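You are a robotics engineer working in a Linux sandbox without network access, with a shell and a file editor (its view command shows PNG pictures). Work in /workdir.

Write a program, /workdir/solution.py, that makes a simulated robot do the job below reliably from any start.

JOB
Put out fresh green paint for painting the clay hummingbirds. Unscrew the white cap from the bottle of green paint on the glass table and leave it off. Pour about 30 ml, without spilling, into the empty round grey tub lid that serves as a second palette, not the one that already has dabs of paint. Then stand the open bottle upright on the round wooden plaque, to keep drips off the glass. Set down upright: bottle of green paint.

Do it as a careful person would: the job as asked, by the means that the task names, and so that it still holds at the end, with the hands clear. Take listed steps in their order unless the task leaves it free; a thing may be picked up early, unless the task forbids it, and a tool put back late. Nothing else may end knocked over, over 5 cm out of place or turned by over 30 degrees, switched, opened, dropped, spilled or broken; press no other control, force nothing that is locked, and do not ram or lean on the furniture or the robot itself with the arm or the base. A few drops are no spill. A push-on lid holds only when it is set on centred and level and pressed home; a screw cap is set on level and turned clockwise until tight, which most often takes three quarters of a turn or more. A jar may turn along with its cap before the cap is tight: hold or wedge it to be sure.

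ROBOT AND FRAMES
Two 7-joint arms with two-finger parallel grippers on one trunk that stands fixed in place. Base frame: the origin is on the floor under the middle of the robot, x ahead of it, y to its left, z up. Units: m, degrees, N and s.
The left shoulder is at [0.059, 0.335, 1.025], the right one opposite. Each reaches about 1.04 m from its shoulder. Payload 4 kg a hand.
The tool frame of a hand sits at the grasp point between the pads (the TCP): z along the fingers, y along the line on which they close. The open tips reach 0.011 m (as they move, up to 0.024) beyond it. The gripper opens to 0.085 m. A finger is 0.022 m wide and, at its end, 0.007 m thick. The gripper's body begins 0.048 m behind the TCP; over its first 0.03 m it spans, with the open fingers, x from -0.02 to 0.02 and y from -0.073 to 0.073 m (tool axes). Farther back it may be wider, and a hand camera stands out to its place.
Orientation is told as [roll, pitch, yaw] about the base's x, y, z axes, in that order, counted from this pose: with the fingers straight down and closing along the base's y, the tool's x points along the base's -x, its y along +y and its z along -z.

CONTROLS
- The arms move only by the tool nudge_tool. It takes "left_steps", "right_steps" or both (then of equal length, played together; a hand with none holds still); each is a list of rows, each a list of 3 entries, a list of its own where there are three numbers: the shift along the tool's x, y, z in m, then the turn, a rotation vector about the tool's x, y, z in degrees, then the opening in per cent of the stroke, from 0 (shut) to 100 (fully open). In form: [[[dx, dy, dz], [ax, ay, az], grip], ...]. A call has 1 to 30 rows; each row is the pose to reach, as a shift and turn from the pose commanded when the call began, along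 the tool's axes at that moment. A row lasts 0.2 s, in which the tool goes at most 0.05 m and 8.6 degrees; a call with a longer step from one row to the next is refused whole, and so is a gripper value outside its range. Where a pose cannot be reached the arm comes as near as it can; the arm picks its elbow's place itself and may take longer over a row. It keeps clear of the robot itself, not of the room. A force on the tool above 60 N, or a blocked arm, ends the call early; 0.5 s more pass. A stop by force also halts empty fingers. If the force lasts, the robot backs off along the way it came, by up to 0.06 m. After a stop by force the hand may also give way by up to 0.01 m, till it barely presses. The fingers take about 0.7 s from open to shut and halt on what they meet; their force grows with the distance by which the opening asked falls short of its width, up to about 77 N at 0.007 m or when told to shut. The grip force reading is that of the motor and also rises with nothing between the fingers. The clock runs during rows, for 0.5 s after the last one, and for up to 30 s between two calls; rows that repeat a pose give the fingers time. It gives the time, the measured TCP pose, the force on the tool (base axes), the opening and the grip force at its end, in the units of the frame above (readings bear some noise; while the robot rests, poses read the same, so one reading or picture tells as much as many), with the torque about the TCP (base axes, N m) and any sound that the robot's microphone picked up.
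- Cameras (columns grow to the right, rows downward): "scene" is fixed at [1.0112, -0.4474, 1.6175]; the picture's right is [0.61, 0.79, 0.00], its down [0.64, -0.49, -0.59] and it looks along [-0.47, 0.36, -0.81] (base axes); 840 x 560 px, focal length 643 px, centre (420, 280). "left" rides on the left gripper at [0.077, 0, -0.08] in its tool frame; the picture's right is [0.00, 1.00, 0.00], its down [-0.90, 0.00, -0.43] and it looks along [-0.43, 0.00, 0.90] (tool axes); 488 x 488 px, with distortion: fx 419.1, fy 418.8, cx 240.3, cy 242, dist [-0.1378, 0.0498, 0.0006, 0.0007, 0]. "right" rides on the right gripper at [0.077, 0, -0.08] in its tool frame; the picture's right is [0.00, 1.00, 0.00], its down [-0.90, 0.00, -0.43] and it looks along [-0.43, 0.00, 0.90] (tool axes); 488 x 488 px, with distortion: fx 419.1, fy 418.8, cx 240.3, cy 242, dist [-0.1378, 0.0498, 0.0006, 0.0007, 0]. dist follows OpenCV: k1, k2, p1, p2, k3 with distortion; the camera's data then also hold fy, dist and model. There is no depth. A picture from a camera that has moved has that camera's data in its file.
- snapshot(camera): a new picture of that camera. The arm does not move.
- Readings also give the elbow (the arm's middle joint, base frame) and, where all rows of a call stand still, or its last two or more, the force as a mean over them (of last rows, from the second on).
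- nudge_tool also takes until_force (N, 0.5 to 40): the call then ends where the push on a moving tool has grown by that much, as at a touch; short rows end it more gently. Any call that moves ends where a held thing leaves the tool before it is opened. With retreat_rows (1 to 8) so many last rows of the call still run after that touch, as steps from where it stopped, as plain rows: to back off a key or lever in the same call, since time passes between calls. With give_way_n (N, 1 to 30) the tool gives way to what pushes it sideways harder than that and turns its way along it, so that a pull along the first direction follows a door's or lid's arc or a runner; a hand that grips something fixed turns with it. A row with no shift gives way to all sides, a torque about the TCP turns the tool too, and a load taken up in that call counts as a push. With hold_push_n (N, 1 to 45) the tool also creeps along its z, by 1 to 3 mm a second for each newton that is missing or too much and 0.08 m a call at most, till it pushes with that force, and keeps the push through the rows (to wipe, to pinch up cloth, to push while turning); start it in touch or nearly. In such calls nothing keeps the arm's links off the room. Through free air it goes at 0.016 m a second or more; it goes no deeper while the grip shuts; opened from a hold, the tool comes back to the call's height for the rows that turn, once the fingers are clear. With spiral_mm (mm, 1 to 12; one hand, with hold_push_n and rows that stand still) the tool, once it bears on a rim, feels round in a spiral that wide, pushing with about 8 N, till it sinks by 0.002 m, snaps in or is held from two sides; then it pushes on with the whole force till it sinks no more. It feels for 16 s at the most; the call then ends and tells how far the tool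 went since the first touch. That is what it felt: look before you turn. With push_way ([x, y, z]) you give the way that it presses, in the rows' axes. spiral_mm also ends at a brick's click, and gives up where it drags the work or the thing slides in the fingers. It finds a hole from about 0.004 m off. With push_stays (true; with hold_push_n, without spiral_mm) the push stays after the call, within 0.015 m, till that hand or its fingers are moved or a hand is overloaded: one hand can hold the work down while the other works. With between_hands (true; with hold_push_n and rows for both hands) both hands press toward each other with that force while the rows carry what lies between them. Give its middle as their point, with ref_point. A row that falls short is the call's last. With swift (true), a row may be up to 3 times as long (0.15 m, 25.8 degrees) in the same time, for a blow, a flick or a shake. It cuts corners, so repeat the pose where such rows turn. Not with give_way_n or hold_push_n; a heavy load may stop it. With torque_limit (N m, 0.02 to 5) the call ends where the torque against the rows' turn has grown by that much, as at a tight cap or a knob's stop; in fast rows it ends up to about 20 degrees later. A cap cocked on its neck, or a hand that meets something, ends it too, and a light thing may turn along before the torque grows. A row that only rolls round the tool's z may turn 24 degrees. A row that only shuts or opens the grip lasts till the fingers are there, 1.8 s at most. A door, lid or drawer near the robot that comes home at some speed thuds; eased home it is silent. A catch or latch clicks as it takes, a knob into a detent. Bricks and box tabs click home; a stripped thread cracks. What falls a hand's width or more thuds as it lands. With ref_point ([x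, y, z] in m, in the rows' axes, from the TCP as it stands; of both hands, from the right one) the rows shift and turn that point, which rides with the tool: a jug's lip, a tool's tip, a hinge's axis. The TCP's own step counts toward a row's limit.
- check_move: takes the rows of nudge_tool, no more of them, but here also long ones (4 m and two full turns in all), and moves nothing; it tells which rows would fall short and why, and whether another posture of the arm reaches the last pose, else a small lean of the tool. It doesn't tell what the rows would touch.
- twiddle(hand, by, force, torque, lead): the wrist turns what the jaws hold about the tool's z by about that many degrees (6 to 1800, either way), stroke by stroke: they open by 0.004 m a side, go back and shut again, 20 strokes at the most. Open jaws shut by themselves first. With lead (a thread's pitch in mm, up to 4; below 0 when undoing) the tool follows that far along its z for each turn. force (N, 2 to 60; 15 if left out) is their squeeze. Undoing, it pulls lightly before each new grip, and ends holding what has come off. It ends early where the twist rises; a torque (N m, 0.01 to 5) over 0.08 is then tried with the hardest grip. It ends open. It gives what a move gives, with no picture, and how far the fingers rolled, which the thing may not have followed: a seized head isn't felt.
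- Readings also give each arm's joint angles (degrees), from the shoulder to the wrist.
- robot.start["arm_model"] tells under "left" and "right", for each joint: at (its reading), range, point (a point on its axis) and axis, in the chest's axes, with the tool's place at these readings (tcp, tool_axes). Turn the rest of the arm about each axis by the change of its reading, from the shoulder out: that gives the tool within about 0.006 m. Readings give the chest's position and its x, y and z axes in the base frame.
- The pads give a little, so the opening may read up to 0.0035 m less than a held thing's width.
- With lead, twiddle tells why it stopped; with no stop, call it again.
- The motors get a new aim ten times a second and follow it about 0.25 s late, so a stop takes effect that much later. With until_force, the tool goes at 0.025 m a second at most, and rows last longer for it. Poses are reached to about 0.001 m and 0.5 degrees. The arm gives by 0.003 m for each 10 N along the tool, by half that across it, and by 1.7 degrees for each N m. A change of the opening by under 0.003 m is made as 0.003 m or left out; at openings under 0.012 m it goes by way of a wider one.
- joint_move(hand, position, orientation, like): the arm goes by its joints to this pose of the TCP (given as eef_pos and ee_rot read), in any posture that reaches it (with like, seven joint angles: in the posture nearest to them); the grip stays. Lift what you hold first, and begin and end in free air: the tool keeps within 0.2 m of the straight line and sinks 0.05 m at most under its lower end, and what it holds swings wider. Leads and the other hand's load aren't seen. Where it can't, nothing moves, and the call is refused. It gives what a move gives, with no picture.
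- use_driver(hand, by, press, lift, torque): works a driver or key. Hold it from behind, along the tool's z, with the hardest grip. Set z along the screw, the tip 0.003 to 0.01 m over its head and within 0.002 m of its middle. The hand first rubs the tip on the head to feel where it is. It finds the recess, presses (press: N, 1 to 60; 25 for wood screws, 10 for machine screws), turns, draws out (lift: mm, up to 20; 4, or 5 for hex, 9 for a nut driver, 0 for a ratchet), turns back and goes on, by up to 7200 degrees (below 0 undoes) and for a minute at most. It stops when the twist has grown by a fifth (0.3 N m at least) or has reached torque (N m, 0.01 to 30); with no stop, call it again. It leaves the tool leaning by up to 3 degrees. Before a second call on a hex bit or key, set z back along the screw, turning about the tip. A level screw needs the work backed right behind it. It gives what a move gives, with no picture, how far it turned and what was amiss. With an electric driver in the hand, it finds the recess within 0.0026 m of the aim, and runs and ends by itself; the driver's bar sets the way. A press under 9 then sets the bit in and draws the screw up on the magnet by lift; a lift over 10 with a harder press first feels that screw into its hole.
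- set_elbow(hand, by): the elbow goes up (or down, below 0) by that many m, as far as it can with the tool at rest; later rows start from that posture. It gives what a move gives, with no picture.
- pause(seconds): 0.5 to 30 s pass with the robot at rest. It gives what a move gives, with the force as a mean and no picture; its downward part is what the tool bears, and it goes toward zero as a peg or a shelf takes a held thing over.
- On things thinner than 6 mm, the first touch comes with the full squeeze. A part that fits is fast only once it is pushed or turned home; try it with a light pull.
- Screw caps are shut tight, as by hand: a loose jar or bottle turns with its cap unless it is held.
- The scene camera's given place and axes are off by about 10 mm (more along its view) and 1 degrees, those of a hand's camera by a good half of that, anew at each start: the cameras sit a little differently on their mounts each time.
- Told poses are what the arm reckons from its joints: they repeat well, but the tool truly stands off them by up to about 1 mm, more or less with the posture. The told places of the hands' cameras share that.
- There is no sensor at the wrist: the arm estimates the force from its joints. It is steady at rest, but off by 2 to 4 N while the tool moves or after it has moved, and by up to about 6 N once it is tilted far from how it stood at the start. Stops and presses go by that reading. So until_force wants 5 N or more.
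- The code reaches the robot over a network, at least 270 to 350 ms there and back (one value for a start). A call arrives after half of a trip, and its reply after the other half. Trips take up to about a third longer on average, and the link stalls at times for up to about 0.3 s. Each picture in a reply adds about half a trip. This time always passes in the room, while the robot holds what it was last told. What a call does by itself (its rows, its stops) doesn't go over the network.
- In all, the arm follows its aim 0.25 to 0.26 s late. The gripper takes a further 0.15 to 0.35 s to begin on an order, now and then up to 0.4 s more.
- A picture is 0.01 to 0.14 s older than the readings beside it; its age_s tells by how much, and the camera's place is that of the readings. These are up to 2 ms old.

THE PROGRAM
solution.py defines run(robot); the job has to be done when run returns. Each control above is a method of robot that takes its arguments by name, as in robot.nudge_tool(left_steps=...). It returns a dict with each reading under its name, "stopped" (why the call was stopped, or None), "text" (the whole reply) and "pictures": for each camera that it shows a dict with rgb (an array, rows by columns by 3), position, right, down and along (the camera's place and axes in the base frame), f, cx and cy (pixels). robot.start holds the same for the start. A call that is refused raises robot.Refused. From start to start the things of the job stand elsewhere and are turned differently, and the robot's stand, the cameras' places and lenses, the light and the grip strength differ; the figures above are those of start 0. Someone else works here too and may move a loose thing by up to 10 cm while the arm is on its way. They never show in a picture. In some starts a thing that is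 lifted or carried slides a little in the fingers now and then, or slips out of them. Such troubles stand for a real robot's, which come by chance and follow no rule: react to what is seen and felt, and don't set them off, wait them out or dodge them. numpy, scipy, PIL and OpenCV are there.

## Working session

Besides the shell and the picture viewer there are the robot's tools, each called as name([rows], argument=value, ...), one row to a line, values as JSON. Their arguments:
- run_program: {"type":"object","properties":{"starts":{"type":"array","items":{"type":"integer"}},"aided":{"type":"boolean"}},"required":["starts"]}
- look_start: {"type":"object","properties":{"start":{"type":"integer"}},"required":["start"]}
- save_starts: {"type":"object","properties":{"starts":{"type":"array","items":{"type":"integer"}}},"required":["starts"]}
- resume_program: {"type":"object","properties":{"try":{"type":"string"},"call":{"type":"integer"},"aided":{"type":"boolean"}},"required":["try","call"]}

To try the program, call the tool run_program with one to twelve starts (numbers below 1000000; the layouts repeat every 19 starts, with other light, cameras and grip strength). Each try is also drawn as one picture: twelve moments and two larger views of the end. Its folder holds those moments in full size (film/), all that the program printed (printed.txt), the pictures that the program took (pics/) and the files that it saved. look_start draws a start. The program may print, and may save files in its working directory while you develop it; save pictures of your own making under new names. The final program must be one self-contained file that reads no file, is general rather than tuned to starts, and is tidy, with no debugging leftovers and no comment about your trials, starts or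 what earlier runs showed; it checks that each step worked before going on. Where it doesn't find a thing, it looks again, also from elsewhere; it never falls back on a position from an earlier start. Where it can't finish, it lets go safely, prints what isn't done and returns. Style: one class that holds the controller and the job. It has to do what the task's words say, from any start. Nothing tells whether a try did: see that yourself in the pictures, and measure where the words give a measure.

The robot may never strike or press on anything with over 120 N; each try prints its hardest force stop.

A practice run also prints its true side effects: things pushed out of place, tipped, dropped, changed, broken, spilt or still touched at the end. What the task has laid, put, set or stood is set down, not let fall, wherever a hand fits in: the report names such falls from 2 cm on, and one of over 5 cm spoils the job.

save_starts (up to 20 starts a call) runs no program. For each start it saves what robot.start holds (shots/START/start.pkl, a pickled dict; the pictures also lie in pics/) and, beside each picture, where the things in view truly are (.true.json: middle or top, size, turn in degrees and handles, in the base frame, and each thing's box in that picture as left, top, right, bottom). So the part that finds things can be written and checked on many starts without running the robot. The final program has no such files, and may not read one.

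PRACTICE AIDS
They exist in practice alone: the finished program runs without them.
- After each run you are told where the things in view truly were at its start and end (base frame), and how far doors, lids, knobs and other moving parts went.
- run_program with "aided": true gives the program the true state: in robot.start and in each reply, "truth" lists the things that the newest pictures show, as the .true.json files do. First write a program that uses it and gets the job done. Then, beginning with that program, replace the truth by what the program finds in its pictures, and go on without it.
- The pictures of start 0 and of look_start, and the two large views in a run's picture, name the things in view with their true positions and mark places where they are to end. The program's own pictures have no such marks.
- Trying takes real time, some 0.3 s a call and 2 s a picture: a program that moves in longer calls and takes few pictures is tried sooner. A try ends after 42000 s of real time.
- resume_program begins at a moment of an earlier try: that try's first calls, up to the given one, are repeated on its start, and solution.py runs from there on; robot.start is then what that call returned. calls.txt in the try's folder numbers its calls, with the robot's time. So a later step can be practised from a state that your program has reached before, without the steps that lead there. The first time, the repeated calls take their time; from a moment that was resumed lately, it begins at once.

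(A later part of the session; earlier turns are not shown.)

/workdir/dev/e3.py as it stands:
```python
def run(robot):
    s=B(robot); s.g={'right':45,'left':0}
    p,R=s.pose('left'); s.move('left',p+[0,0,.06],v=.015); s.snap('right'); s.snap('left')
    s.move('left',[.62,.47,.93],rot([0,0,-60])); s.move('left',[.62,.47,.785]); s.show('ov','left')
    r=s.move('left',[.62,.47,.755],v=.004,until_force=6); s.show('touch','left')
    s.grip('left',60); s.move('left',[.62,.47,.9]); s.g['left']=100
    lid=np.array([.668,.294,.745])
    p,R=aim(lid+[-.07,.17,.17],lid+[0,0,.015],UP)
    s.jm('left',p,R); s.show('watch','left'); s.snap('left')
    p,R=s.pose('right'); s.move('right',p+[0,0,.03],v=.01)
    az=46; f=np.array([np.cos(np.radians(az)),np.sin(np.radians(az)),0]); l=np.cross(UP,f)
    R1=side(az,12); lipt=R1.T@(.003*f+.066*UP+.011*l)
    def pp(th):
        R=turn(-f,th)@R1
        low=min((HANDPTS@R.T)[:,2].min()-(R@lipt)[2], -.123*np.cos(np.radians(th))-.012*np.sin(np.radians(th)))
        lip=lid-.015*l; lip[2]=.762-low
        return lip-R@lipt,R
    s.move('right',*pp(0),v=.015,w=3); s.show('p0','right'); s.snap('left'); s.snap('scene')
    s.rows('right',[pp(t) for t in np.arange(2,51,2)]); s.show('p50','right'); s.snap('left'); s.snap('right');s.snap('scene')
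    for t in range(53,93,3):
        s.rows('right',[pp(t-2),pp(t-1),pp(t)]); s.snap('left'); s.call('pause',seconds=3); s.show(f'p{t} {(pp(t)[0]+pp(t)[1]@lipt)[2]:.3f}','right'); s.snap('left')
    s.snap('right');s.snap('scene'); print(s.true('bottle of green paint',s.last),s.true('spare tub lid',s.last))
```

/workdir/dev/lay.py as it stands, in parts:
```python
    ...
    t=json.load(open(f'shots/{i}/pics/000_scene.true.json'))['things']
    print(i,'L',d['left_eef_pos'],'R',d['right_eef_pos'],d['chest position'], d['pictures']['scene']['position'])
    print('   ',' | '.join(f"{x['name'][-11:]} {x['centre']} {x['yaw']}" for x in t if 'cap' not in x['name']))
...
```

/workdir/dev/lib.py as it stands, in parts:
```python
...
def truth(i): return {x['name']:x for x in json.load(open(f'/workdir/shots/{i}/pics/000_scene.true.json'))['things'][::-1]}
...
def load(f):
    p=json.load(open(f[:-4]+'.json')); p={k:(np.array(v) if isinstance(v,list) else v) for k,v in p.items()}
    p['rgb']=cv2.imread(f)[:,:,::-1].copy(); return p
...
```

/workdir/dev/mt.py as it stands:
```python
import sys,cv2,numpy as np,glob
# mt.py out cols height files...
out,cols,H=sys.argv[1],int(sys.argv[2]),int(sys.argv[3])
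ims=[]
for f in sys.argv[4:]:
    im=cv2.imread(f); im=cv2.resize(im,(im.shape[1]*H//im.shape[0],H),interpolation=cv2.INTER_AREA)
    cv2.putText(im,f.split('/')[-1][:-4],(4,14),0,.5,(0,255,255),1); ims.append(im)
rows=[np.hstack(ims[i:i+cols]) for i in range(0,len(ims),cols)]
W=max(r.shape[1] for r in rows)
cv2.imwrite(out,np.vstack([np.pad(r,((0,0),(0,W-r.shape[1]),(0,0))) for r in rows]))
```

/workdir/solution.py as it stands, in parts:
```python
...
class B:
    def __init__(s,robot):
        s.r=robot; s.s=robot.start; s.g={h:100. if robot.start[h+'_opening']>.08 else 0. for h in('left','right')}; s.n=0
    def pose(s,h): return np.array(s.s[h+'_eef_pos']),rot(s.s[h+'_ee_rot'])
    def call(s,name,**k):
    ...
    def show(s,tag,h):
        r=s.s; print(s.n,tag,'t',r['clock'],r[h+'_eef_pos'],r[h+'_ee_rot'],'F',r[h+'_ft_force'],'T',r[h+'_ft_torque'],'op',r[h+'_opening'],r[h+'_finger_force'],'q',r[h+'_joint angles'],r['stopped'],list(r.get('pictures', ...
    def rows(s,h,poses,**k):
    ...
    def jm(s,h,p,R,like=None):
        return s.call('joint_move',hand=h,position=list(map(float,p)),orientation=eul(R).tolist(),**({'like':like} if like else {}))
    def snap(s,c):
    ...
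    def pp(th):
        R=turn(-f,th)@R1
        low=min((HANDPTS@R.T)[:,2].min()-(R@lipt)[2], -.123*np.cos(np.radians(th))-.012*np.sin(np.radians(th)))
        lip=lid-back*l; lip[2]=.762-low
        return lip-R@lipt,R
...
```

View /workdir/dev/a.jpg

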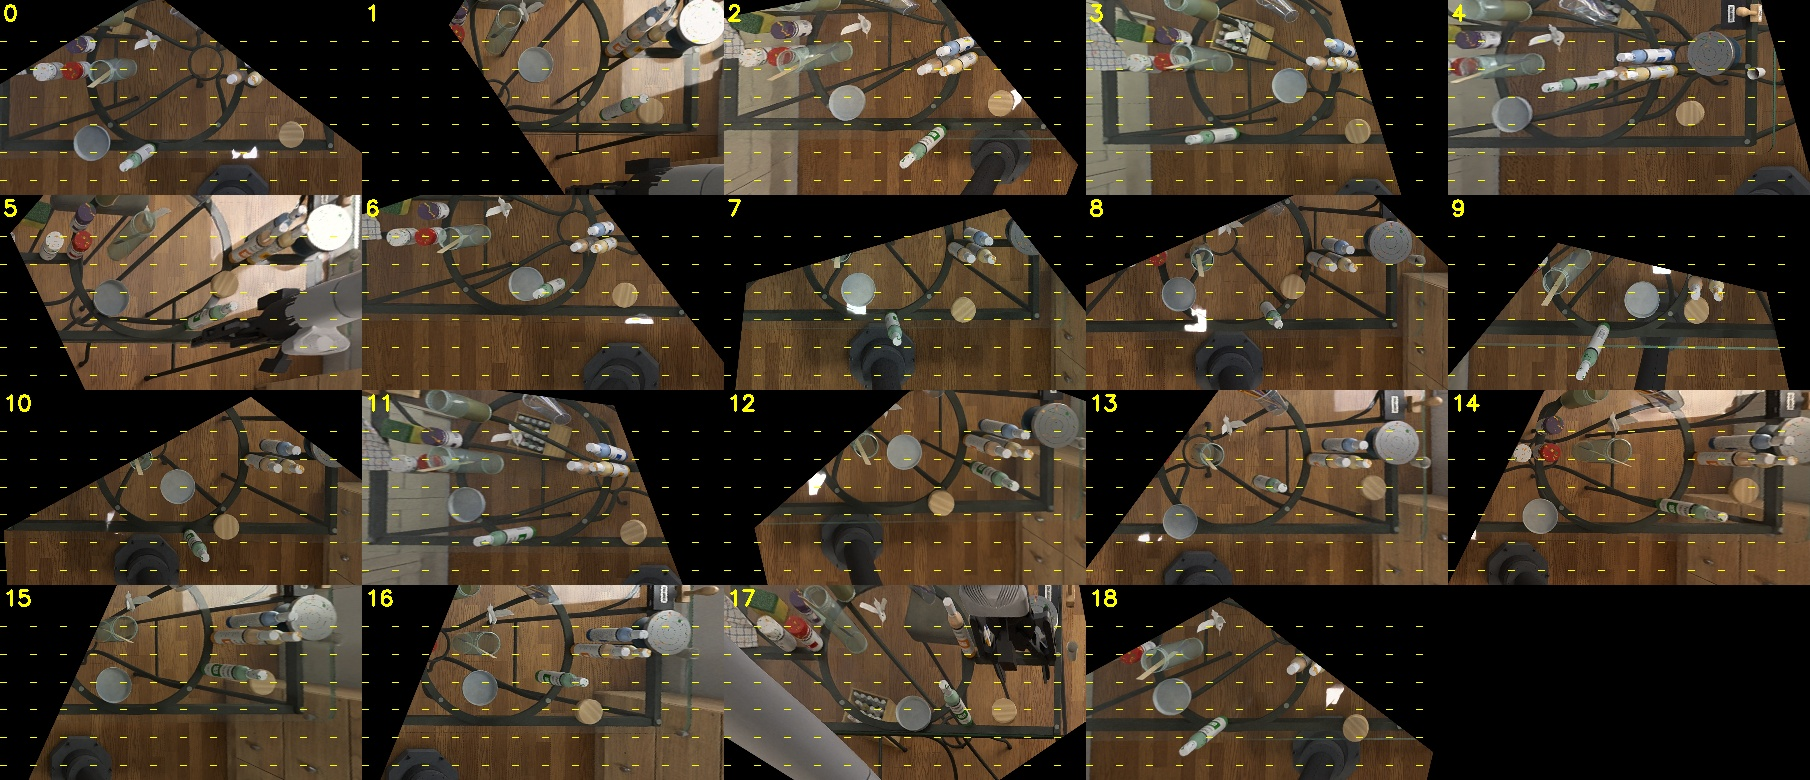

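```bash
cd /workdir; df -h . | tail -1; mkdir -p src; cat > src/00_head.py <<'E'
"""Uncap the green paint, pour 30 ml into the spare tub lid, stand the bottle on the plaque."""
import cv2
import numpy as np
from scipy.spatial.transform import Rotation

UP = np.array([0.0, 0.0, 1.0])
TABLE = 0.74
FINGERS_DOWN = np.diag([-1.0, 1.0, -1.0])
OTHER = {"left": "right", "right": "left"}

# Sizes of the things, in m.
RADIUS = {"bottle": 0.023, "lid": 0.063, "plaque": 0.045, "cap": 0.0135}
BOTTLE_HEIGHT, MOUTH_RADIUS, PLAQUE_HEIGHT, LID_HEIGHT = 0.123, 0.011, 0.012, 0.009
CAP_FOOT, CAP_HEIGHT = 0.107, 0.019

# The grasps: the bottle is held from the side with the camera on top, the cap from above.
GRASP_HEIGHT, GRASP_PITCH, GRASP_DEPTH = 0.060, 12.0, 0.003
CAP_GRASP_HEIGHT = 0.132
CARRY_HEIGHT = 0.024
OPEN, AROUND_CAP, ON_BOTTLE, SHUT = 100.0, 55.0, 35.0, 0.0

# Points on the outline of a hand that holds the bottle, in tool axes.
HAND = np.array(
    [[x, y, 0.02] for x in (-0.011, 0.011) for y in (-0.032, 0.032)]
    + [[x, y, z] for x in (-0.02, 0.02) for y in (-0.068, 0.068) for z in (-0.035, -0.1)]
    + [[x, y, z] for x in (-0.06, 0.1) for y in (-0.02, 0.02) for z in (-0.075, -0.115)]
    + [[0.085, y, -0.14] for y in (-0.047, 0.047)]
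    + [[x, y, z] for x in (-0.035, 0.035) for y in (-0.035, 0.035) for z in (-0.15, -0.31)])


def unit(v):
    return np.asarray(v, float) / np.linalg.norm(v)


def level(heading):
    """The level unit vector with this heading in degrees."""
    return np.array([np.cos(np.radians(heading)), np.sin(np.radians(heading)), 0.0])


def bearing(v):
    return np.degrees(np.arctan2(v[1], v[0]))


def turn(axis, degrees):
    return Rotation.from_rotvec(np.asarray(axis, float) * degrees, degrees=True).as_matrix()


def turn_between(a, b):
    """The rotation vector in degrees, in the axes of a, that leads from a to b."""
    return Rotation.from_matrix(a.T @ b).as_rotvec(degrees=True)


def pointing(heading, pitch):
    """Tool axes with the fingers along a heading, pitched down, and the camera on top."""
    z = turn(np.cross(UP, level(heading)), pitch) @ level(heading)
    y = np.cross(level(heading), UP)
    return np.column_stack([np.cross(y, z), y, z])


def at_height(point, z):
    return np.array([point[0], point[1], z])


def apart(a, b):
    """The level distance between points."""
    return np.linalg.norm(np.asarray(a)[..., :2] - np.asarray(b)[..., :2], axis=-1)

E
cat > src/20_motion.py <<'E'
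    # ------------------------------------------------------------------ motion

    def call(self, control, **arguments):
        self.state = getattr(self.robot, control)(**arguments)
        return self.state

    def pose(self, hand):
        axes = Rotation.from_euler("xyz", self.state[hand + "_ee_rot"], degrees=True).as_matrix()
        return np.array(self.state[hand + "_eef_pos"], float), axes @ FINGERS_DOWN

    def follow(self, hand, poses, **options):
        """Plays the poses as rows. Returns why it was stopped, or None."""
        for first in range(0, len(poses), 30):
            place, axes = self.pose(hand)
            rows = [[(axes.T @ (p - place)).tolist(), turn_between(axes, r).tolist(), self.grips[hand]]
                    for p, r in poses[first:first + 30]]
            stopped = self.call("nudge_tool", **{hand + "_steps": rows}, **options)["stopped"]
            if stopped:
                return stopped
        return None

    def line(self, hand, place, axes, step, degrees):
        """Poses on the straight way to a pose, eased at both ends."""
        start, start_axes = self.pose(hand)
        spin = turn_between(start_axes, axes)
        rows = int(max(np.linalg.norm(place - start) / step, np.linalg.norm(spin) / degrees)) + 2
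        shares = np.cumsum(np.minimum(np.minimum(np.arange(rows), np.arange(rows)[::-1]) + 0.5, 1.0))
        return [(start + (place - start) * s, start_axes @ turn(spin, s)) for s in shares / shares[-1]]

    def is_at(self, hand, place, axes, within=0.004):
        now, now_axes = self.pose(hand)
        return np.linalg.norm(now - place) < within and np.linalg.norm(turn_between(now_axes, axes)) < 2.5

    def move(self, hand, place, axes=None, step=0.035, degrees=7.0):
        """A straight move that has to arrive."""
        axes = self.pose(hand)[1] if axes is None else axes
        for _ in range(2):
            stopped = self.follow(hand, self.line(hand, place, axes, step, degrees))
            if stopped:
                raise RuntimeError(f"the {hand} hand was stopped: {stopped}")
            if self.is_at(hand, place, axes):
                return
        raise RuntimeError(f"the {hand} hand does not reach {np.round(place, 3)}")

    def rise(self, hand, z):
        """Takes an empty hand up to a height, drawing it in where the arm would be too short."""
        place, axes = self.pose(hand)
        if place[2] < z - 0.01:
            place = at_height(place, z)
            while self.stretch(hand, place, axes) > 0.70:
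                place = place + 0.01 * level(bearing(self.shoulders[hand] - place))
            self.follow(hand, self.line(hand, place, axes, 0.035, 7.0))

    def travel(self, hand, place, axes):
        """Brings an empty hand to a pose by way of the free air over the things."""
        clear = TABLE + 0.26
        self.rise(hand, clear)
        above = at_height(place, max(place[2], clear))
        while self.stretch(hand, above, axes) > 0.71:
            above = above + 0.01 * level(bearing(self.shoulders[hand] - above))
        angles = Rotation.from_matrix(axes @ FINGERS_DOWN).as_euler("xyz", degrees=True)
        try:
            self.call("joint_move", hand=hand, position=above.tolist(), orientation=angles.tolist(),
                      like=[0, 45, 0, 90, 0, 0, 0])
        except self.robot.Refused:
            self.move(hand, above, axes)
        if not self.is_at(hand, place, axes):
            self.move(hand, place, axes)

    def grip(self, hand, opening):
        self.grips[hand] = opening
        self.call("nudge_tool", **{hand + "_steps": [[[0, 0, 0], [0, 0, 0], opening]]})

    def holds(self, hand, thing):
        """Whether the fingers are shut on something as wide as the thing."""
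        width = 2 * RADIUS[thing]
        return (width - 0.008 < self.state[hand + "_opening"] < width + 0.004
                and self.grips[hand] / 100 * 0.085 < width - 0.01)

    def lower_to_touch(self, hand, expected):
        """Lowers the hand till what it holds stands. Returns how far above the expected height it did."""
        place, axes = self.pose(hand)
        for _ in range(4):
            rows = self.line(hand, at_height(place, expected - 0.008), axes, 0.002, 5.0)
            stopped = self.follow(hand, rows, until_force=6.0)
            if not stopped or self.pose(hand)[0][2] < expected + 0.004:
                break
        return self.pose(hand)[0][2] - expected

    # ---------------------------------------------------------------- planning

    def stretch(self, hand, place, axes):
        """The distance from the shoulder to the wrist at a pose of the tool."""
        return np.linalg.norm(place - 0.31 * axes[:, 2] - self.shoulders[hand], axis=-1)

    def strain(self, hand, poses):
        """0 for poses in easy reach, growing toward the arm's limits, infinite past them."""
        spans = np.array([self.stretch(hand, *pose) for pose in poses])
        if spans.max() > 0.728 or spans.min() < 0.27:
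            return np.inf
        return (max(spans.max() - 0.66, 0) / 0.06) ** 2 + (max(0.36 - spans.min(), 0) / 0.06) ** 2

    @staticmethod
    def grasp_pose(foot, heading, back=0.0, up=0.0, pitch=GRASP_PITCH):
        """The pose that holds a bottle standing at foot, or one on the way there."""
        return foot + (GRASP_HEIGHT + up) * UP - (GRASP_DEPTH + back) * level(heading), pointing(heading, pitch)

    def plan_heading(self, hand, foot):
        """The cost and the heading of the best side grasp at foot."""
        radial = bearing(foot - self.shoulders[hand])
        outward = 1 if hand == "right" else -1
        options = []
        for heading in radial + outward * np.arange(-25, 46, 5):
            poses = [self.grasp_pose(foot, heading, *way) for way in ((0, 0), (0.06, 0.02), (0.09, 0.13, 30))]
            options.append((self.strain(hand, poses) + ((heading - 0.7 * radial) / 40) ** 2, heading))
        return min(options)

    def free_spots(self, clearances):
        """Places on the front strip of the glass that keep these distances from the known things."""
        x, y = np.meshgrid(self.front + np.arange(-0.01, 0.101, 0.01), np.arange(-0.46, 0.501, 0.01))
        spots = np.column_stack([x.ravel(), y.ravel(), np.full(x.size, TABLE)])
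        for thing, clearance in clearances.items():
            if thing in self.places:
                spots = spots[apart(spots, self.places[thing]) > RADIUS[thing] + clearance]
        return spots

    def plan_standing(self, hand, cost):
        """The free spot for the bottle with the least cost that the hand reaches, and its heading."""
        spots = self.free_spots({"lid": 0.045, "plaque": 0.045, "cap": 0.07})
        costs = np.array([cost(spot) for spot in spots])
        for index in np.argsort(costs):
            strain, heading = self.plan_heading(hand, spots[index])
            if np.isfinite(costs[index]) and strain < 2.5:
                return spots[index], heading
        raise RuntimeError("there is no free spot for the bottle in reach")

    def cap_strain(self, hand, foot):
        return self.strain(hand, [(foot + (CAP_GRASP_HEIGHT + 0.04) * UP, FINGERS_DOWN)])

    def camera_pose(self, target, heading, elevation, distance):
        """The pose in which a hand's camera looks at the target along a heading, from this high and far."""
        axes = pointing(heading, elevation - 25.5)
        eye = target - distance * pointing(heading, elevation)[:, 2]
        return eye - axes @ [0.077, 0.0, -0.081], axes

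    @staticmethod
    def pour_pose(lid, toward, tilt, in_hand):
        """The lowest safe pose with the bottle tilted toward a heading and its lip over the lid's middle.

        in_hand is the bottle's foot and its axes in the tool frame: x away from the palm, z to the mouth.
        toward is that heading together with the side of the hand that it lies on, +1 for the left.
        """
        heading, side = toward
        foot, bottle_axes = in_hand
        ahead = level(heading - 90 * side)
        axes = turn(ahead, -side * tilt) @ np.column_stack([ahead, np.cross(UP, ahead), UP]) @ bottle_axes.T
        lip = axes @ (foot + bottle_axes @ [0, side * MOUTH_RADIUS, BOTTLE_HEIGHT])
        heel = axes @ (foot + bottle_axes @ [0, side * RADIUS["bottle"], 0])
        lowest = min((HAND @ axes.T)[:, 2].min(), heel[2], lip[2])
        return at_height(lid - lip, TABLE + CARRY_HEIGHT - lowest), axes

    def nominal_in_hand(self):
        place, axes = self.grasp_pose(np.zeros(3), 0.0)
        return -axes.T @ place, axes.T

    def plan_pour(self, hand):
        """The cost, the way to tilt and the other hand's watching pose of the best pour.

        Both hands keep as far as they can out of the low space behind the lid, where other things stand.
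        """
        lid, side = self.places["lid"], 1 if hand == "right" else -1
        in_hand = self.nominal_in_hand()
        free = max(lid[0], self.front + 0.12)

        def intrusion(points):
            return np.max(np.maximum(points[:, 0] - free, 0) * (points[:, 2] < TABLE + 0.16)) / 0.03

        options = []
        for heading in side * np.arange(85, 161, 5):
            poses = [self.pour_pose(lid, (heading, side), tilt, in_hand) for tilt in (0, 60, 90, 120)]
            heel = lid - BOTTLE_HEIGHT * level(heading)
            cost = self.strain(hand, poses) + intrusion(heel[None]) ** 2 + ((side * heading - 115) / 40) ** 2
            for swing in (-30, -20, -10, 0, 10):
                for distance in (0.27, 0.31, 0.35, 0.40):
                    place, axes = self.camera_pose(lid + 0.015 * UP, heading + side * swing + 180, 46, distance)
                    watching = (self.strain(OTHER[hand], [(place, axes)]) + intrusion(place + HAND @ axes.T) ** 2
                                + 5 * (distance - 0.27) + ((swing + 10) / 30) ** 2)
                    options.append((cost + watching, (heading, side), (place, axes)))
        return min(options, key=lambda option: option[0])

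E
cat > dev/skel.py <<'E'
import pickle
class Dev(PaintJob):
    def __init__(s,robot):
        s.robot=robot; s.state=robot.start; s.grips={'left':OPEN,'right':OPEN}; s.places={}
        s.shoulders={h:np.array(robot.start['arm_model'][h]['point'][1])+robot.start['chest position'] for h in OTHER}
        s.log=open('log.txt','w'); s.recs=[]; s.T={}; s.upd(robot.start)
    def upd(s,r):
        for t in r['truth']:
            n={'bottle of green paint':'bottle','spare tub lid':'lid','round wooden plaque':'plaque'}.get(t['name'])
            if n:
                if n in s.T and np.linalg.norm(np.subtract(s.T[n]['centre'],t['centre']))>.004 and not (n=='bottle' and s.grips['right']<90): s.p('MOVED',n,s.T[n]['centre'],t['centre'],t['tilt']); print('MOVED',n,s.state['clock'])
                s.T[n]=t; s.places[n]=at_height(t['centre'],TABLE)
    def p(s,*a): print(*a,file=s.log,flush=True)
    def show(s,tag,h):
        r=s.state; s.p(tag,'t',r['clock'],r[h+'_eef_pos'],r[h+'_ee_rot'],'F',r[h+'_ft_force'],'op',r[h+'_opening'],r[h+'_finger_force'],'q',r[h+'_joint angles'],r['stopped'])
    def snap(s,c,tag):
        r=s.robot.snapshot(camera=c); s.upd(r); p=dict(r['pictures'][c]); p['png']=cv2.imencode('.png',p.pop('rgb'))[1]
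        s.recs.append(dict(tag=tag,cam=c,pic=p,truth=r['truth'],T=dict(s.T),state={k:v for k,v in s.state.items() if k.startswith(('left','right','clock'))}))
        if s.grips['right']<90:
            pl,ax=s.pose('right'); b=s.T['bottle']; s.p('   inhand',tag,np.round(ax.T@(b['centre']-pl),4),b['tilt'],round(np.degrees(np.arccos((ax@s.nominal_in_hand()[1])[2,2])),1))
        return r['pictures'][c]
    def go(s):
        H,C='right','left'
        for h,y in(('left',.22),('right',-.22)):
            s.travel(h,*s.camera_pose(np.array([.74,y,TABLE]),0,64,.56)); s.show('survey',h); s.snap(h,'survey')
        s.snap('scene','survey')
        orange=[t for t in s.recs[-2]['truth'] if t['name']=='bottle of orange paint'][0]
        s.front=orange['centre'][0]-.272
        c,hd=s.plan_heading(H,s.places['bottle']); s.p('heading',c,hd)
        s.travel(H,*s.grasp_pose(s.places['bottle'],hd,.09,.13,30)); s.show('pre',H)
        for k in range(3):
            b=s.places['bottle']; s.snap(H,'pre')
            if apart(b,s.places['bottle'])>.005:
                c,hd=s.plan_heading(H,s.places['bottle']); s.move(H,*s.grasp_pose(s.places['bottle'],hd,.09,.13,30)); continue
            s.move(H,*s.grasp_pose(b,hd,.06,.02)); s.snap(H,'near'); s.show('near',H)
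            if apart(b,s.places['bottle'])>.005: s.move(H,*s.grasp_pose(b,hd,.09,.13,30)); continue
            s.move(H,*s.grasp_pose(b,hd),step=.02); s.snap(H,'at')
            if apart(b,s.places['bottle'])>.005: s.move(H,*s.grasp_pose(b,hd,.06,.02));s.move(H,*s.grasp_pose(b,hd,.09,.13,30)); continue
            break
        s.grip(H,ON_BOTTLE); s.show('grip',H); s.snap(H,'held')
        if s.cap_strain(C,b)>.5:
            spot,hd2=s.plan_standing(H,lambda q:s.cap_strain(C,q)+apart(q,b)/.2); s.p('spot',spot,hd2,s.cap_strain(C,spot))
            s.move(H,*s.grasp_pose(b,hd,0,CARRY_HEIGHT),step=.01); s.snap(H,'lifted')
            s.move(H,*s.grasp_pose(spot,hd2,0,CARRY_HEIGHT),step=.02,degrees=3); s.snap(H,'carried'); s.show('carried',H)
            s.p('touch',s.lower_to_touch(H,TABLE+GRASP_HEIGHT)); s.show('down',H); s.snap(H,'down'); hd=hd2
        b=s.places['bottle']; rad=bearing(b-s.shoulders[C])
        s.grip(C,AROUND_CAP)
        s.travel(C,b+(CAP_GRASP_HEIGHT+.04)*UP,pointing(hd-80,90)); s.show('cap1',C); s.snap(C,'cap')
        s.move(C,b+(CAP_GRASP_HEIGHT+.04)*UP,pointing(hd,90)); s.snap(C,'cap')
        s.move(C,b+(CAP_GRASP_HEIGHT+.04)*UP,pointing(hd+80,90)); s.show('cap2',C); s.snap(C,'cap')
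        s.move(C,b+(CAP_GRASP_HEIGHT+.04)*UP,pointing(hd,90))
        s.move(C,b+CAP_GRASP_HEIGHT*UP,step=.012); s.snap(H,'capgrip')
        for k in range(3):
            r=s.call('twiddle',hand=C,by=-720,force=30,lead=-3); s.show('tw %s %s'%(r['fingers rolled'],r['strokes']),C)
            if r['stopped'] and 'off' in r['stopped']: break
        s.grips[C]=SHUT; pl,ax=s.pose(C); s.move(C,pl+.025*UP,step=.01); s.snap(H,'uncapped'); s.show('up',C)
        spots=s.free_spots({'lid':.06,'plaque':.06,'bottle':.11})
        spots=spots[spots[:,1]>b[1]+.08]
        spot=min(spots,key=lambda q:s.strain(C,[(q+.12*UP,FINGERS_DOWN)])+apart(q,b)/.1); s.p('capspot',spot)
        s.move(C,at_height(spot,pl[2]+.025)); s.move(C,spot+.04*UP); s.show('over',C)
        s.p('touch',s.lower_to_touch(C,TABLE+CAP_GRASP_HEIGHT-CAP_FOOT)); s.show('capdown',C); s.grip(C,AROUND_CAP); s.rise(C,TABLE+.12); s.snap(C,'capdown'); s.snap(H,'open')
        s.places['cap']=spot; s.grip(C,OPEN)
        c,toward,watch=s.plan_pour(H); s.p('pour',c,toward,watch[0])
        s.travel(C,*watch); s.show('watch',C); s.snap(C,'watch')
        ih=s.nominal_in_hand(); pp=lambda t:s.pour_pose(s.places['lid'],toward,t,ih)
        s.move(H,s.pose(H)[0]+CARRY_HEIGHT*UP,step=.01); s.snap(H,'lifted')
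        s.move(H,*pp(0),step=.02,degrees=3); s.show('p0',H); s.snap(C,'pour0'); s.snap(H,'pour0')
        s.follow(H,[pp(t) for t in np.arange(3,67,3)]); s.snap(H,'pour66'); s.show('p66',H)
        t=66
        def area():
            p=s.snap(C,'pour'); im=rect(p,s.places['lid'],.744).astype(float)
            m=((im[...,1]>1.6*im[...,0])&(im[...,1]>1.5*im[...,2])).astype(np.uint8)
            g=np.arange(-.08,.08,.0005); m[np.hypot(*np.meshgrid(g,g))>.06]=0
            cs=cv2.findContours(m,0,1)[0]
            return max([cv2.contourArea(c) for c in cs]+[0])*.0025
        A=0
        while t<125 and A<60:
            A0=A; A=area(); s.p('tilt',t,s.state['clock'],round(A,1))
            if A>=60: break
            d=3 if A<1 else (1 if A-A0<7 else 0); t+=d
            if d: s.follow(H,[pp(t)]*5)
            s.call('pause',seconds=1.5)
        s.follow(H,[pp(x) for x in np.arange(t-5,40,-5)]); s.p('back',s.state['clock'],area()); s.snap(H,'pour40')
        s.call('pause',seconds=8); s.p('settled',area())
        s.follow(H,[pp(x) for x in np.arange(36,-1,-4)]); s.p('upright',area())
        q=s.places['plaque']; c,hd=s.plan_heading(H,q); s.p('plaque heading',c,hd)
        s.move(H,*s.grasp_pose(q+[-.0,.12,0],hd,0,CARRY_HEIGHT),step=.02,degrees=3); s.p('final',area())
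        s.travel(C,*s.camera_pose(q+.04*UP,-70,45,.42)); s.show('watch2',C); s.snap(C,'plaque0'); q=s.places['plaque']
        s.move(H,*s.grasp_pose(q,hd,0,CARRY_HEIGHT),step=.02,degrees=3); s.snap(C,'plaque1'); s.snap(H,'plaque1')
        s.p('touch',s.lower_to_touch(H,TABLE+GRASP_HEIGHT+PLAQUE_HEIGHT)); s.show('down',H)
        s.grip(H,OPEN); q=q+PLAQUE_HEIGHT*UP
        s.move(H,*s.grasp_pose(q,hd,.06,.02),step=.02); s.snap(H,'near2'); s.move(H,*s.grasp_pose(q,hd,.09,.13,30)); s.snap(H,'end'); s.snap(C,'end'); s.show('end',H)
def proj(p,X):
    X=np.asarray(X,float); M=np.array([p['right'],p['down'],p['along']])
    c=(X-np.array(p['position']))@M.T
    x,y=c[...,0]/c[...,2],c[...,1]/c[...,2]
    k1,k2,p1,p2,k3=p['dist'];r=x*x+y*y;g=1+k1*r+k2*r*r
    return np.stack([p['f']*x*g+p['cx'],p['fy']*y*g+p['cy']],-1)
def rect(p,c,z,half=.08,res=.0005):
    g=np.arange(-half,half,res); X,Y=np.meshgrid(c[0]+g,c[1]+g,indexing='ij')
    u=proj(p,np.stack([X,Y,np.full_like(X,z)],-1)).astype(np.float32)
    return cv2.remap(p['rgb'],u[...,0],u[...,1],cv2.INTER_LINEAR)
def run(robot):
    d=Dev(robot)
    try: d.go()
    except Exception as e:
        import traceback; d.p(traceback.format_exc()); print('EXC',str(e)[:200]); d.show('exc','left'); d.show('exc','right')
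    pickle.dump(d.recs,open('recs.pkl','wb'))
E
(cat src/00_head.py; echo; echo "class PaintJob:"; cat src/20_motion.py dev/skel.py) > solution.py
cat > dev/plantest.py <<'E'
import sys; sys.path.insert(0,'/workdir'); from lib import start,truth
from solution import *
import time
class R: pass
for i in range(19):
    r=R(); r.start=start(i); r.start['truth']=list(truth(i).values()); d=Dev(r)
    d.front=[.635,.69,.70,.655,.67,.655,.715,.70,.675,.665,.65,.59,.715,.645,.665,.70,.66,.62,.655][i]
    t=time.time(); b=d.places['bottle']
    spot=d.plan_standing('right',lambda q:d.cap_strain('left',q)+apart(q,b)/.2)
    c,tw,w=d.plan_pour('right')
    print(i,np.round(d.plan_heading('right',b),1),np.round(d.plan_heading('right',d.places['plaque']),1),'spot',spot[0][:2].round(2),round(d.cap_strain('left',spot[0]),1),'pour',round(c,1),tw[0],w[0].round(2),round(bearing(w[1][:,2])),round(time.time()-t,1))
E
cd dev; python3 plantest.py
```

```text
/dev/vda        252G  1.5G   80G   2% /
0 [ 0.  26.3] [ 0.3 18.4] spot [0.64 0.09] 0.0 pour 0.0 115 [0.63 0.43 0.85] -75 0.1
1 [ 0.1 -5. ] [ 0.1 12.2] spot [0.68 0.11] 0.2 pour 1.7 105 [0.84 0.17 0.85] -65 0.1
2 [ 0.1 -2.2] [ 0.  -1.3] spot [0.69 0.13] 0.2 pour 0.5 105 [0.76 0.34 0.85] -75 0.1
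3 [ 0.  28.1] [  0.5 -22.8] spot [0.66 0.15] 0.0 pour 1.2 100 [0.8  0.06 0.85] -70 0.1
4 [ 0.  19.7] [ 0.  -4.3] spot [0.66 0.12] 0.0 pour 1.5 115 [0.7  0.47 0.85] -65 0.1
5 [ 0.  11.2] [0.  9.4] spot [0.64 0.05] 0.1 pour 0.9 105 [0.73 0.39 0.85] -75 0.1
6 [ 0.  15.1] [0. 3.] spot [0.7  0.17] 0.3 pour 0.2 105 [0.77 0.19 0.85] -75 0.1
7 [ 0.  20.8] [ 0.1 -4.8] spot [0.69 0.14] 0.3 pour 0.7 100 [0.76 0.3  0.85] -70 0.1
8 [ 0.  16.1] [ 0.  12.1] spot [0.66 0.1 ] 0.1 pour 2.3 110 [0.73 0.44 0.85] -70 0.1
9 [ 0.  24.5] [0.  2.8] spot [0.66 0.1 ] 0.0 pour 1.2 100 [0.74 0.09 0.85] -70 0.1
10 [0.1 9. ] [ 0.3 -7.8] spot [0.64 0.04] 0.1 pour 1.2 100 [0.76 0.16 0.85] -70 0.1
11 [ 0.  17.9] [ 0.8 35. ] spot [0.63 0.04] 0.0 pour 1.5 100 [0.69 0.4  0.85] -70 0.1
12 [0.  5.7] [ 0. 12.] spot [0.7  0.17] 0.3 pour 1.8 105 [0.86 0.13 0.85] -65 0.1
13 [ 0.  19.7] [ 0.  -4.5] spot [0.66 0.1 ] 0.0 pour 0.0 115 [0.65 0.44 0.85] -75 0.1
14 [ 0.  13.7] [ 0.  -3.8] spot [0.66 0.07] 0.1 pour 0.0 120 [0.65 0.46 0.85] -70 0.1
15 [ 0.  11.9] [0.  4.5] spot [0.69 0.15] 0.2 pour 0.5 110 [0.74 0.37 0.85] -70 0.1
16 [ 0.  18.7] [ 0.3 -5.5] spot [0.65 0.08] 0.0 pour 0.9 100 [0.72 0.35 0.85] -70 0.1
17 [  0.6 -14.1] [ 0.4 22.7] spot [0.61 0.06] 0.0 pour 0.0 115 [0.64 0.1  0.85] -75 0.1
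18 [ 0.  26.6] [ 0.6 29.1] spot [0.66 0.13] 0.0 pour 1.7 110 [0.72 0.42 0.85] -70 0.1
```

run_program(starts=[1,4,12], aided=true)

```text
start 1: the program ran to its end; ended at 23 s after 5 calls; force stops 0; side effects: none; picture: runs/008_start1/film.png
truly, at the start (base frame, m): bottle of green paint middle [0.731, -0.215, 0.801], turned -50.0 degrees; spare tub lid middle [0.902, 0.04, 0.745], turned -168.0 degrees; round wooden plaque middle [0.742, -0.367, 0.746], turned 3.0 degrees; bottle cap middle [0.731, -0.215, 0.857], turned -50.0 degrees
truly, at the end (base frame, m): bottle of green paint middle [0.731, -0.215, 0.801], turned -50.0 degrees; spare tub lid middle [0.902, 0.04, 0.745], turned -168.0 degrees; round wooden plaque middle [0.742, -0.367, 0.746], turned 3.0 degrees; bottle cap middle [0.731, -0.215, 0.857], turned -50.0 degrees
EXC list index out of range

start 4: the program ran to its end; ended at 23 s after 5 calls; force stops 0; side effects: none; picture: runs/008_start4/film.png
truly, at the start (base frame, m): bottle of green paint middle [0.869, 0.038, 0.801], turned -60.0 degrees; spare tub lid middle [0.756, 0.342, 0.745], turned -44.0 degrees; round wooden plaque middle [0.756, -0.266, 0.746], turned 4.0 degrees; bottle cap middle [0.905, -0.195, 0.857], turned -80.0 degrees; bottle cap middle [0.908, -0.13, 0.857], turned -100.0 degrees
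truly, at the end (base frame, m): bottle of green paint middle [0.869, 0.038, 0.801], turned -60.0 degrees; spare tub lid middle [0.756, 0.342, 0.745], turned -44.0 degrees; round wooden plaque middle [0.756, -0.266, 0.746], turned 4.0 degrees
EXC list index out of range

start 12: the program ran to its end; ended at 23 s after 5 calls; force stops 0; side effects: none; picture: runs/008_start12/film.png
truly, at the start (base frame, m): bottle of green paint middle [0.861, -0.253, 0.801], turned 126.0 degrees; spare tub lid middle [0.92, 0.008, 0.745], turned 7.0 degrees; round wooden plaque middle [0.735, -0.126, 0.746], turned -110.0 degrees
truly, at the end (base frame, m): bottle of green paint middle [0.861, -0.253, 0.801], turned 126.0 degrees; spare tub lid middle [0.92, 0.008, 0.745], turned 7.0 degrees; round wooden plaque middle [0.735, -0.126, 0.746], turned -110.0 degrees; bottle cap middle [0.861, -0.253, 0.857], turned 126.0 degrees
EXC list index out of range
```

```bash
cd /workdir; cat runs/008_start4/log.txt | head -3 | cut -c1-220; python3 dev/mt.py dev/a.jpg 6 300 $(for s in 1 4 12; do ls runs/008_start$s/pics/*_left.png | tail -1; ls runs/008_start$s/pics/*_right.png | tail -1; done)
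```

```text
survey t 10.2 [0.5096, 0.2205, 1.1326] [-0.2, 51.2, 179.8] F [-1.6, 2.4, 1.6] op 0.0853 0.0 q [-6.9, -8.2, -29.1, 118.5, 36.3, 24.8, -50.9] None
survey t 21.5 [0.5101, -0.22, 1.1325] [0.0, 51.4, -179.9] F [-1.7, 0.9, 0.2] op 0.0853 0.0 q [-7.9, -8.3, -30.0, 118.6, 36.1, 24.4, -50.7] None
Traceback (most recent call last):
```

View /workdir/dev/a.jpg

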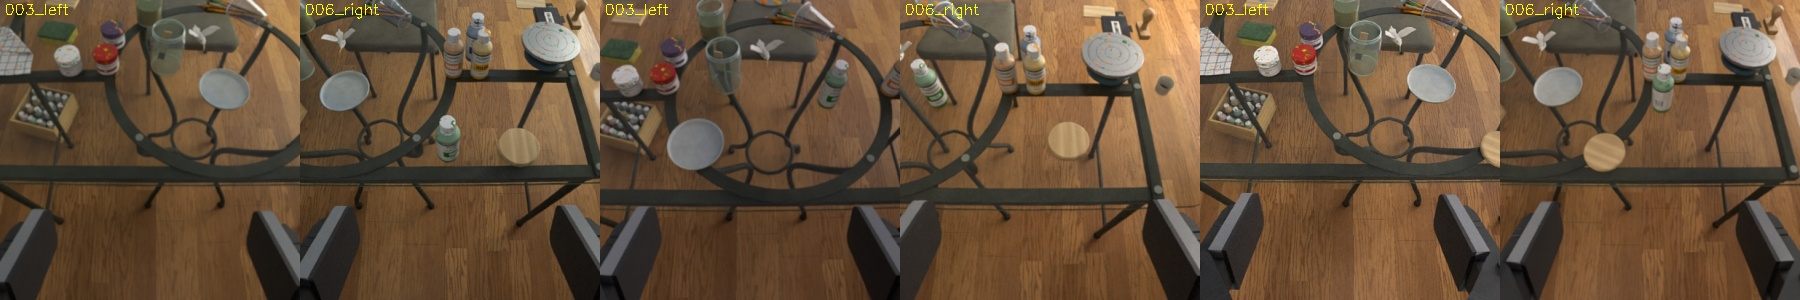

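```bash
cd /workdir; cat > src/10_camera.py <<'E'
    # ----------------------------------------------------------------- cameras

    def look(self, camera):
        return self.view_of(camera, self.robot.snapshot(camera=camera)["pictures"][camera])

    @staticmethod
    def view_of(camera, picture):
        """A picture with its camera's data, and its colours as logarithms, which ignore the exposure."""
        axes = np.column_stack([picture[key] for key in ("right", "down", "along")])
        smooth = cv2.GaussianBlur(np.asarray(picture["rgb"], np.float32), (0, 0), 0.9)
        return {"camera": camera, "eye": np.array(picture["position"], float),
                "axes": Rotation.from_matrix(axes).as_matrix(), "colours": np.log(smooth + 12),
                "focal": np.array([picture["f"], picture.get("fy", picture["f"])]),
                "centre": np.array([picture["cx"], picture["cy"]]), "dist": picture.get("dist", np.zeros(5))}

    def mounted(self, view):
        """The place and the axes of a view's camera, corrected by what is known of its mount."""
        mount = self.mounts[view["camera"]]
        return view["eye"] + view["axes"] @ mount[:3], view["axes"] @ Rotation.from_rotvec(mount[3:]).as_matrix()

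    def project(self, view, points):
        eye, axes = self.mounted(view)
        local = (points - eye) @ axes
        x, y = np.moveaxis(local[..., :2] / np.maximum(local[..., 2:], 1e-3), -1, 0).clip(-2, 2)
        k1, k2, p1, p2, k3 = view["dist"]
        r2 = x * x + y * y
        gain = 1 + r2 * (k1 + r2 * (k2 + r2 * k3))
        bent = (x * gain + 2 * p1 * x * y + p2 * (r2 + 2 * x * x), y * gain + 2 * p2 * x * y + p1 * (r2 + 2 * y * y))
        return np.stack(bent, -1) * view["focal"] + view["centre"]

    @staticmethod
    def sample(view, pixels):
        """The colours at the pixels, NaN outside the picture."""
        flat = pixels.reshape(-1, 2).astype(np.float32)
        padded = np.pad(flat, ((0, -len(flat) % 1024), (0, 0))).reshape(-1, 1024, 2)
        colours = cv2.remap(view["colours"], padded, None, cv2.INTER_LINEAR, borderValue=(np.nan,) * 3)
        return colours.reshape(-1, 3)[:len(flat)].reshape(pixels.shape[:-1] + (3,))

    def colours_at(self, view, points):
        return self.sample(view, self.project(view, points))

    def find_front(self, views):
        """The x of the dark bar that runs under the front of the glass, or None."""
        xs = np.arange(0.45, 0.90, 0.004)
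        strips = []
        for view in views:
            x, y = np.meshgrid(xs, view["eye"][1] + np.arange(-0.2, 0.2, 0.004), indexing="ij")
            strips.append(self.colours_at(view, np.stack([x, y, np.full_like(x, TABLE - 0.012)], -1))[..., 0])
        red = np.median(np.nan_to_num(np.hstack(strips), nan=9.0), axis=1)
        depth = np.median(red) - np.convolve(red, np.ones(7) / 7, "valid")
        return float(xs[3 + depth.argmax()]) if depth.max() > 0.25 else None

E
python3 - <<'E'
s=open('dev/skel.py').read()
s=s.replace("""        orange=[t for t in s.recs[-2]['truth'] if t['name']=='bottle of orange paint'][0]
        s.front=orange['centre'][0]-.272
""","""        s.front=s.find_front(vs); s.p('front',s.front)
""").replace("s.show('survey',h); s.snap(h,'survey')","s.show('survey',h); vs.append(s.view_of(h,s.snap(h,'survey')))").replace("H,C='right','left'\n","H,C='right','left'; vs=[]; s.mounts={k:np.zeros(6) for k in('left','right','scene')}\n")
open('dev/skel.py','w').write(s)
E
(cat src/00_head.py; echo; echo "class PaintJob:"; cat src/10_camera.py src/20_motion.py dev/skel.py) > solution.py
python3 - <<'E'
import pickle
from solution import *
d=PaintJob(); d.mounts={k:np.zeros(6) for k in('left','right','scene')}
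for s in (1,4,12):
    recs=pickle.load(open(f'runs/008_start{s}/recs.pkl','rb'))
    print(d.find_front([d.view_of(r['cam'],dict(r['pic'],rgb=cv2.imdecode(r['pic']['png'],1))) for r in recs[:2]]))
E
```

```text
0.6820000000000002
0.6340000000000001
0.6820000000000002
```

run_program(starts=[1,4,12], aided=true)

```text
start 1: the program ran to its end; ended at 287 s after 133 calls; force stops 0; side effects: none; picture: runs/009_start1/film.png
truly, at the start (base frame, m): bottle of green paint middle [0.731, -0.215, 0.801], turned -50.0 degrees; spare tub lid middle [0.902, 0.04, 0.745], turned -168.0 degrees; round wooden plaque middle [0.742, -0.367, 0.746], turned 3.0 degrees; bottle cap middle [0.731, -0.215, 0.857], turned -50.0 degrees
truly, at the end (base frame, m): bottle of green paint middle [0.742, -0.367, 0.813], turned -33.0 degrees; spare tub lid middle [0.902, 0.04, 0.745], turned -168.0 degrees; round wooden plaque middle [0.742, -0.367, 0.746], turned 3.0 degrees; bottle cap middle [0.955, -0.295, 0.857], turned -80.0 degrees; bottle cap middle [0.958, -0.23, 0.857], turned -100.0 degrees; bottle of yellow paint middle [0.955, -0.295, 0.801], turned -80.0 degrees; bottle of orange paint middle [0.958, -0.23, 0.801], turned -100.0 degrees; bottle cap middle [1.012, -0.285, 0.857], turned -70.0 degrees; bottle of blue paint middle [1.012, -0.285, 0.801], turned -70.0 degrees; turntable plate middle [1.02, -0.48, 0.787], turned to -0.0 degrees (shut 0.0, open 360.0); used-up paint tub middle [0.95, -0.605, 0.755], turned 20.0 degrees; painting turntable middle [1.02, -0.48, 0.76], turned 0.0 degrees
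truly, parts that move: turntable plate turns from 0 (shut) to 360 (open) degrees: -0 at the start, -0 to -0 on the way, -0 at the end; ink pad lid turns from 0 (shut) to 180 (open) degrees: -0 at the start, -0 to -0 on the way, -0 at the end
MOVED bottle 283.6

start 4: the program ran to its end; ended at 277 s after 122 calls; force stops 0; side effects: none; picture: runs/009_start4/film.png
truly, at the start (base frame, m): bottle of green paint middle [0.869, 0.038, 0.801], turned -60.0 degrees; spare tub lid middle [0.756, 0.342, 0.745], turned -44.0 degrees; round wooden plaque middle [0.756, -0.266, 0.746], turned 4.0 degrees; bottle cap middle [0.905, -0.195, 0.857], turned -80.0 degrees; bottle cap middle [0.908, -0.13, 0.857], turned -100.0 degrees
truly, at the end (base frame, m): bottle of green paint middle [0.755, -0.267, 0.813], turned -80.0 degrees; spare tub lid middle [0.756, 0.342, 0.745], turned -44.0 degrees; round wooden plaque middle [0.756, -0.266, 0.746], turned 4.0 degrees; bottle cap middle [0.905, -0.195, 0.857], turned -80.0 degrees; bottle cap middle [0.908, -0.13, 0.857], turned -100.0 degrees; bottle of yellow paint middle [0.905, -0.195, 0.801], turned -80.0 degrees; bottle of orange paint middle [0.908, -0.13, 0.801], turned -100.0 degrees; bottle cap middle [0.962, -0.185, 0.857], turned -70.0 degrees; bottle of blue paint middle [0.962, -0.185, 0.801], turned -70.0 degrees; bottle cap middle [0.654, 0.25, 0.749], turned -100.0 degrees; turntable plate middle [0.97, -0.38, 0.787], turned to -0.0 degrees (shut 0.0, open 360.0); painting turntable middle [0.97, -0.38, 0.76], turned 0.0 degrees; used-up paint tub middle [0.9, -0.505, 0.755], turned 20.0 degrees; wooden stirring stick middle [0.918, 0.289, 0.814], turned 8.0 degrees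; brush jar middle [0.93, 0.28, 0.797], turned 0.0 degrees
truly, parts that move: turntable plate turns from 0 (shut) to 360 (open) degrees: -0 at the start, -0 to -0 on the way, -0 at the end; ink pad lid turns from 0 (shut) to 180 (open) degrees: -0 at the start, -0 to -0 on the way, -0 at the end
MOVED bottle 273.4

start 12: the program ran to its end; ended at 267 s after 125 calls; force stops 0; side effects: none; picture: runs/009_start12/film.png
truly, at the start (base frame, m): bottle of green paint middle [0.861, -0.253, 0.801], turned 126.0 degrees; spare tub lid middle [0.92, 0.008, 0.745], turned 7.0 degrees; round wooden plaque middle [0.735, -0.126, 0.746], turned -110.0 degrees
truly, at the end (base frame, m): bottle of green paint middle [0.735, -0.127, 0.813], turned 133.0 degrees; spare tub lid middle [0.92, 0.008, 0.745], turned 7.0 degrees; round wooden plaque middle [0.735, -0.126, 0.746], turned -110.0 degrees; bottle cap middle [0.673, 0.239, 0.749], turned 98.0 degrees; bottle cap middle [0.958, -0.23, 0.857], turned -100.0 degrees; bottle cap middle [0.955, -0.295, 0.857], turned -80.0 degrees; bottle of orange paint middle [0.958, -0.23, 0.801], turned -100.0 degrees; wooden stirring stick middle [0.968, 0.189, 0.814], turned 8.0 degrees; bottle of yellow paint middle [0.955, -0.295, 0.801], turned -80.0 degrees; brush jar middle [0.98, 0.18, 0.797], turned 0.0 degrees; bottle cap middle [1.012, -0.285, 0.857], turned -70.0 degrees; bottle of blue paint middle [1.012, -0.285, 0.801], turned -70.0 degrees
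truly, parts that move: turntable plate turns from 0 (shut) to 360 (open) degrees: -0 at the start, -0 to -0 on the way, -0 at the end; ink pad lid turns from 0 (shut) to 180 (open) degrees: -0 at the start, -0 to -0 on the way, -0 at the end
MOVED bottle 263.7
```

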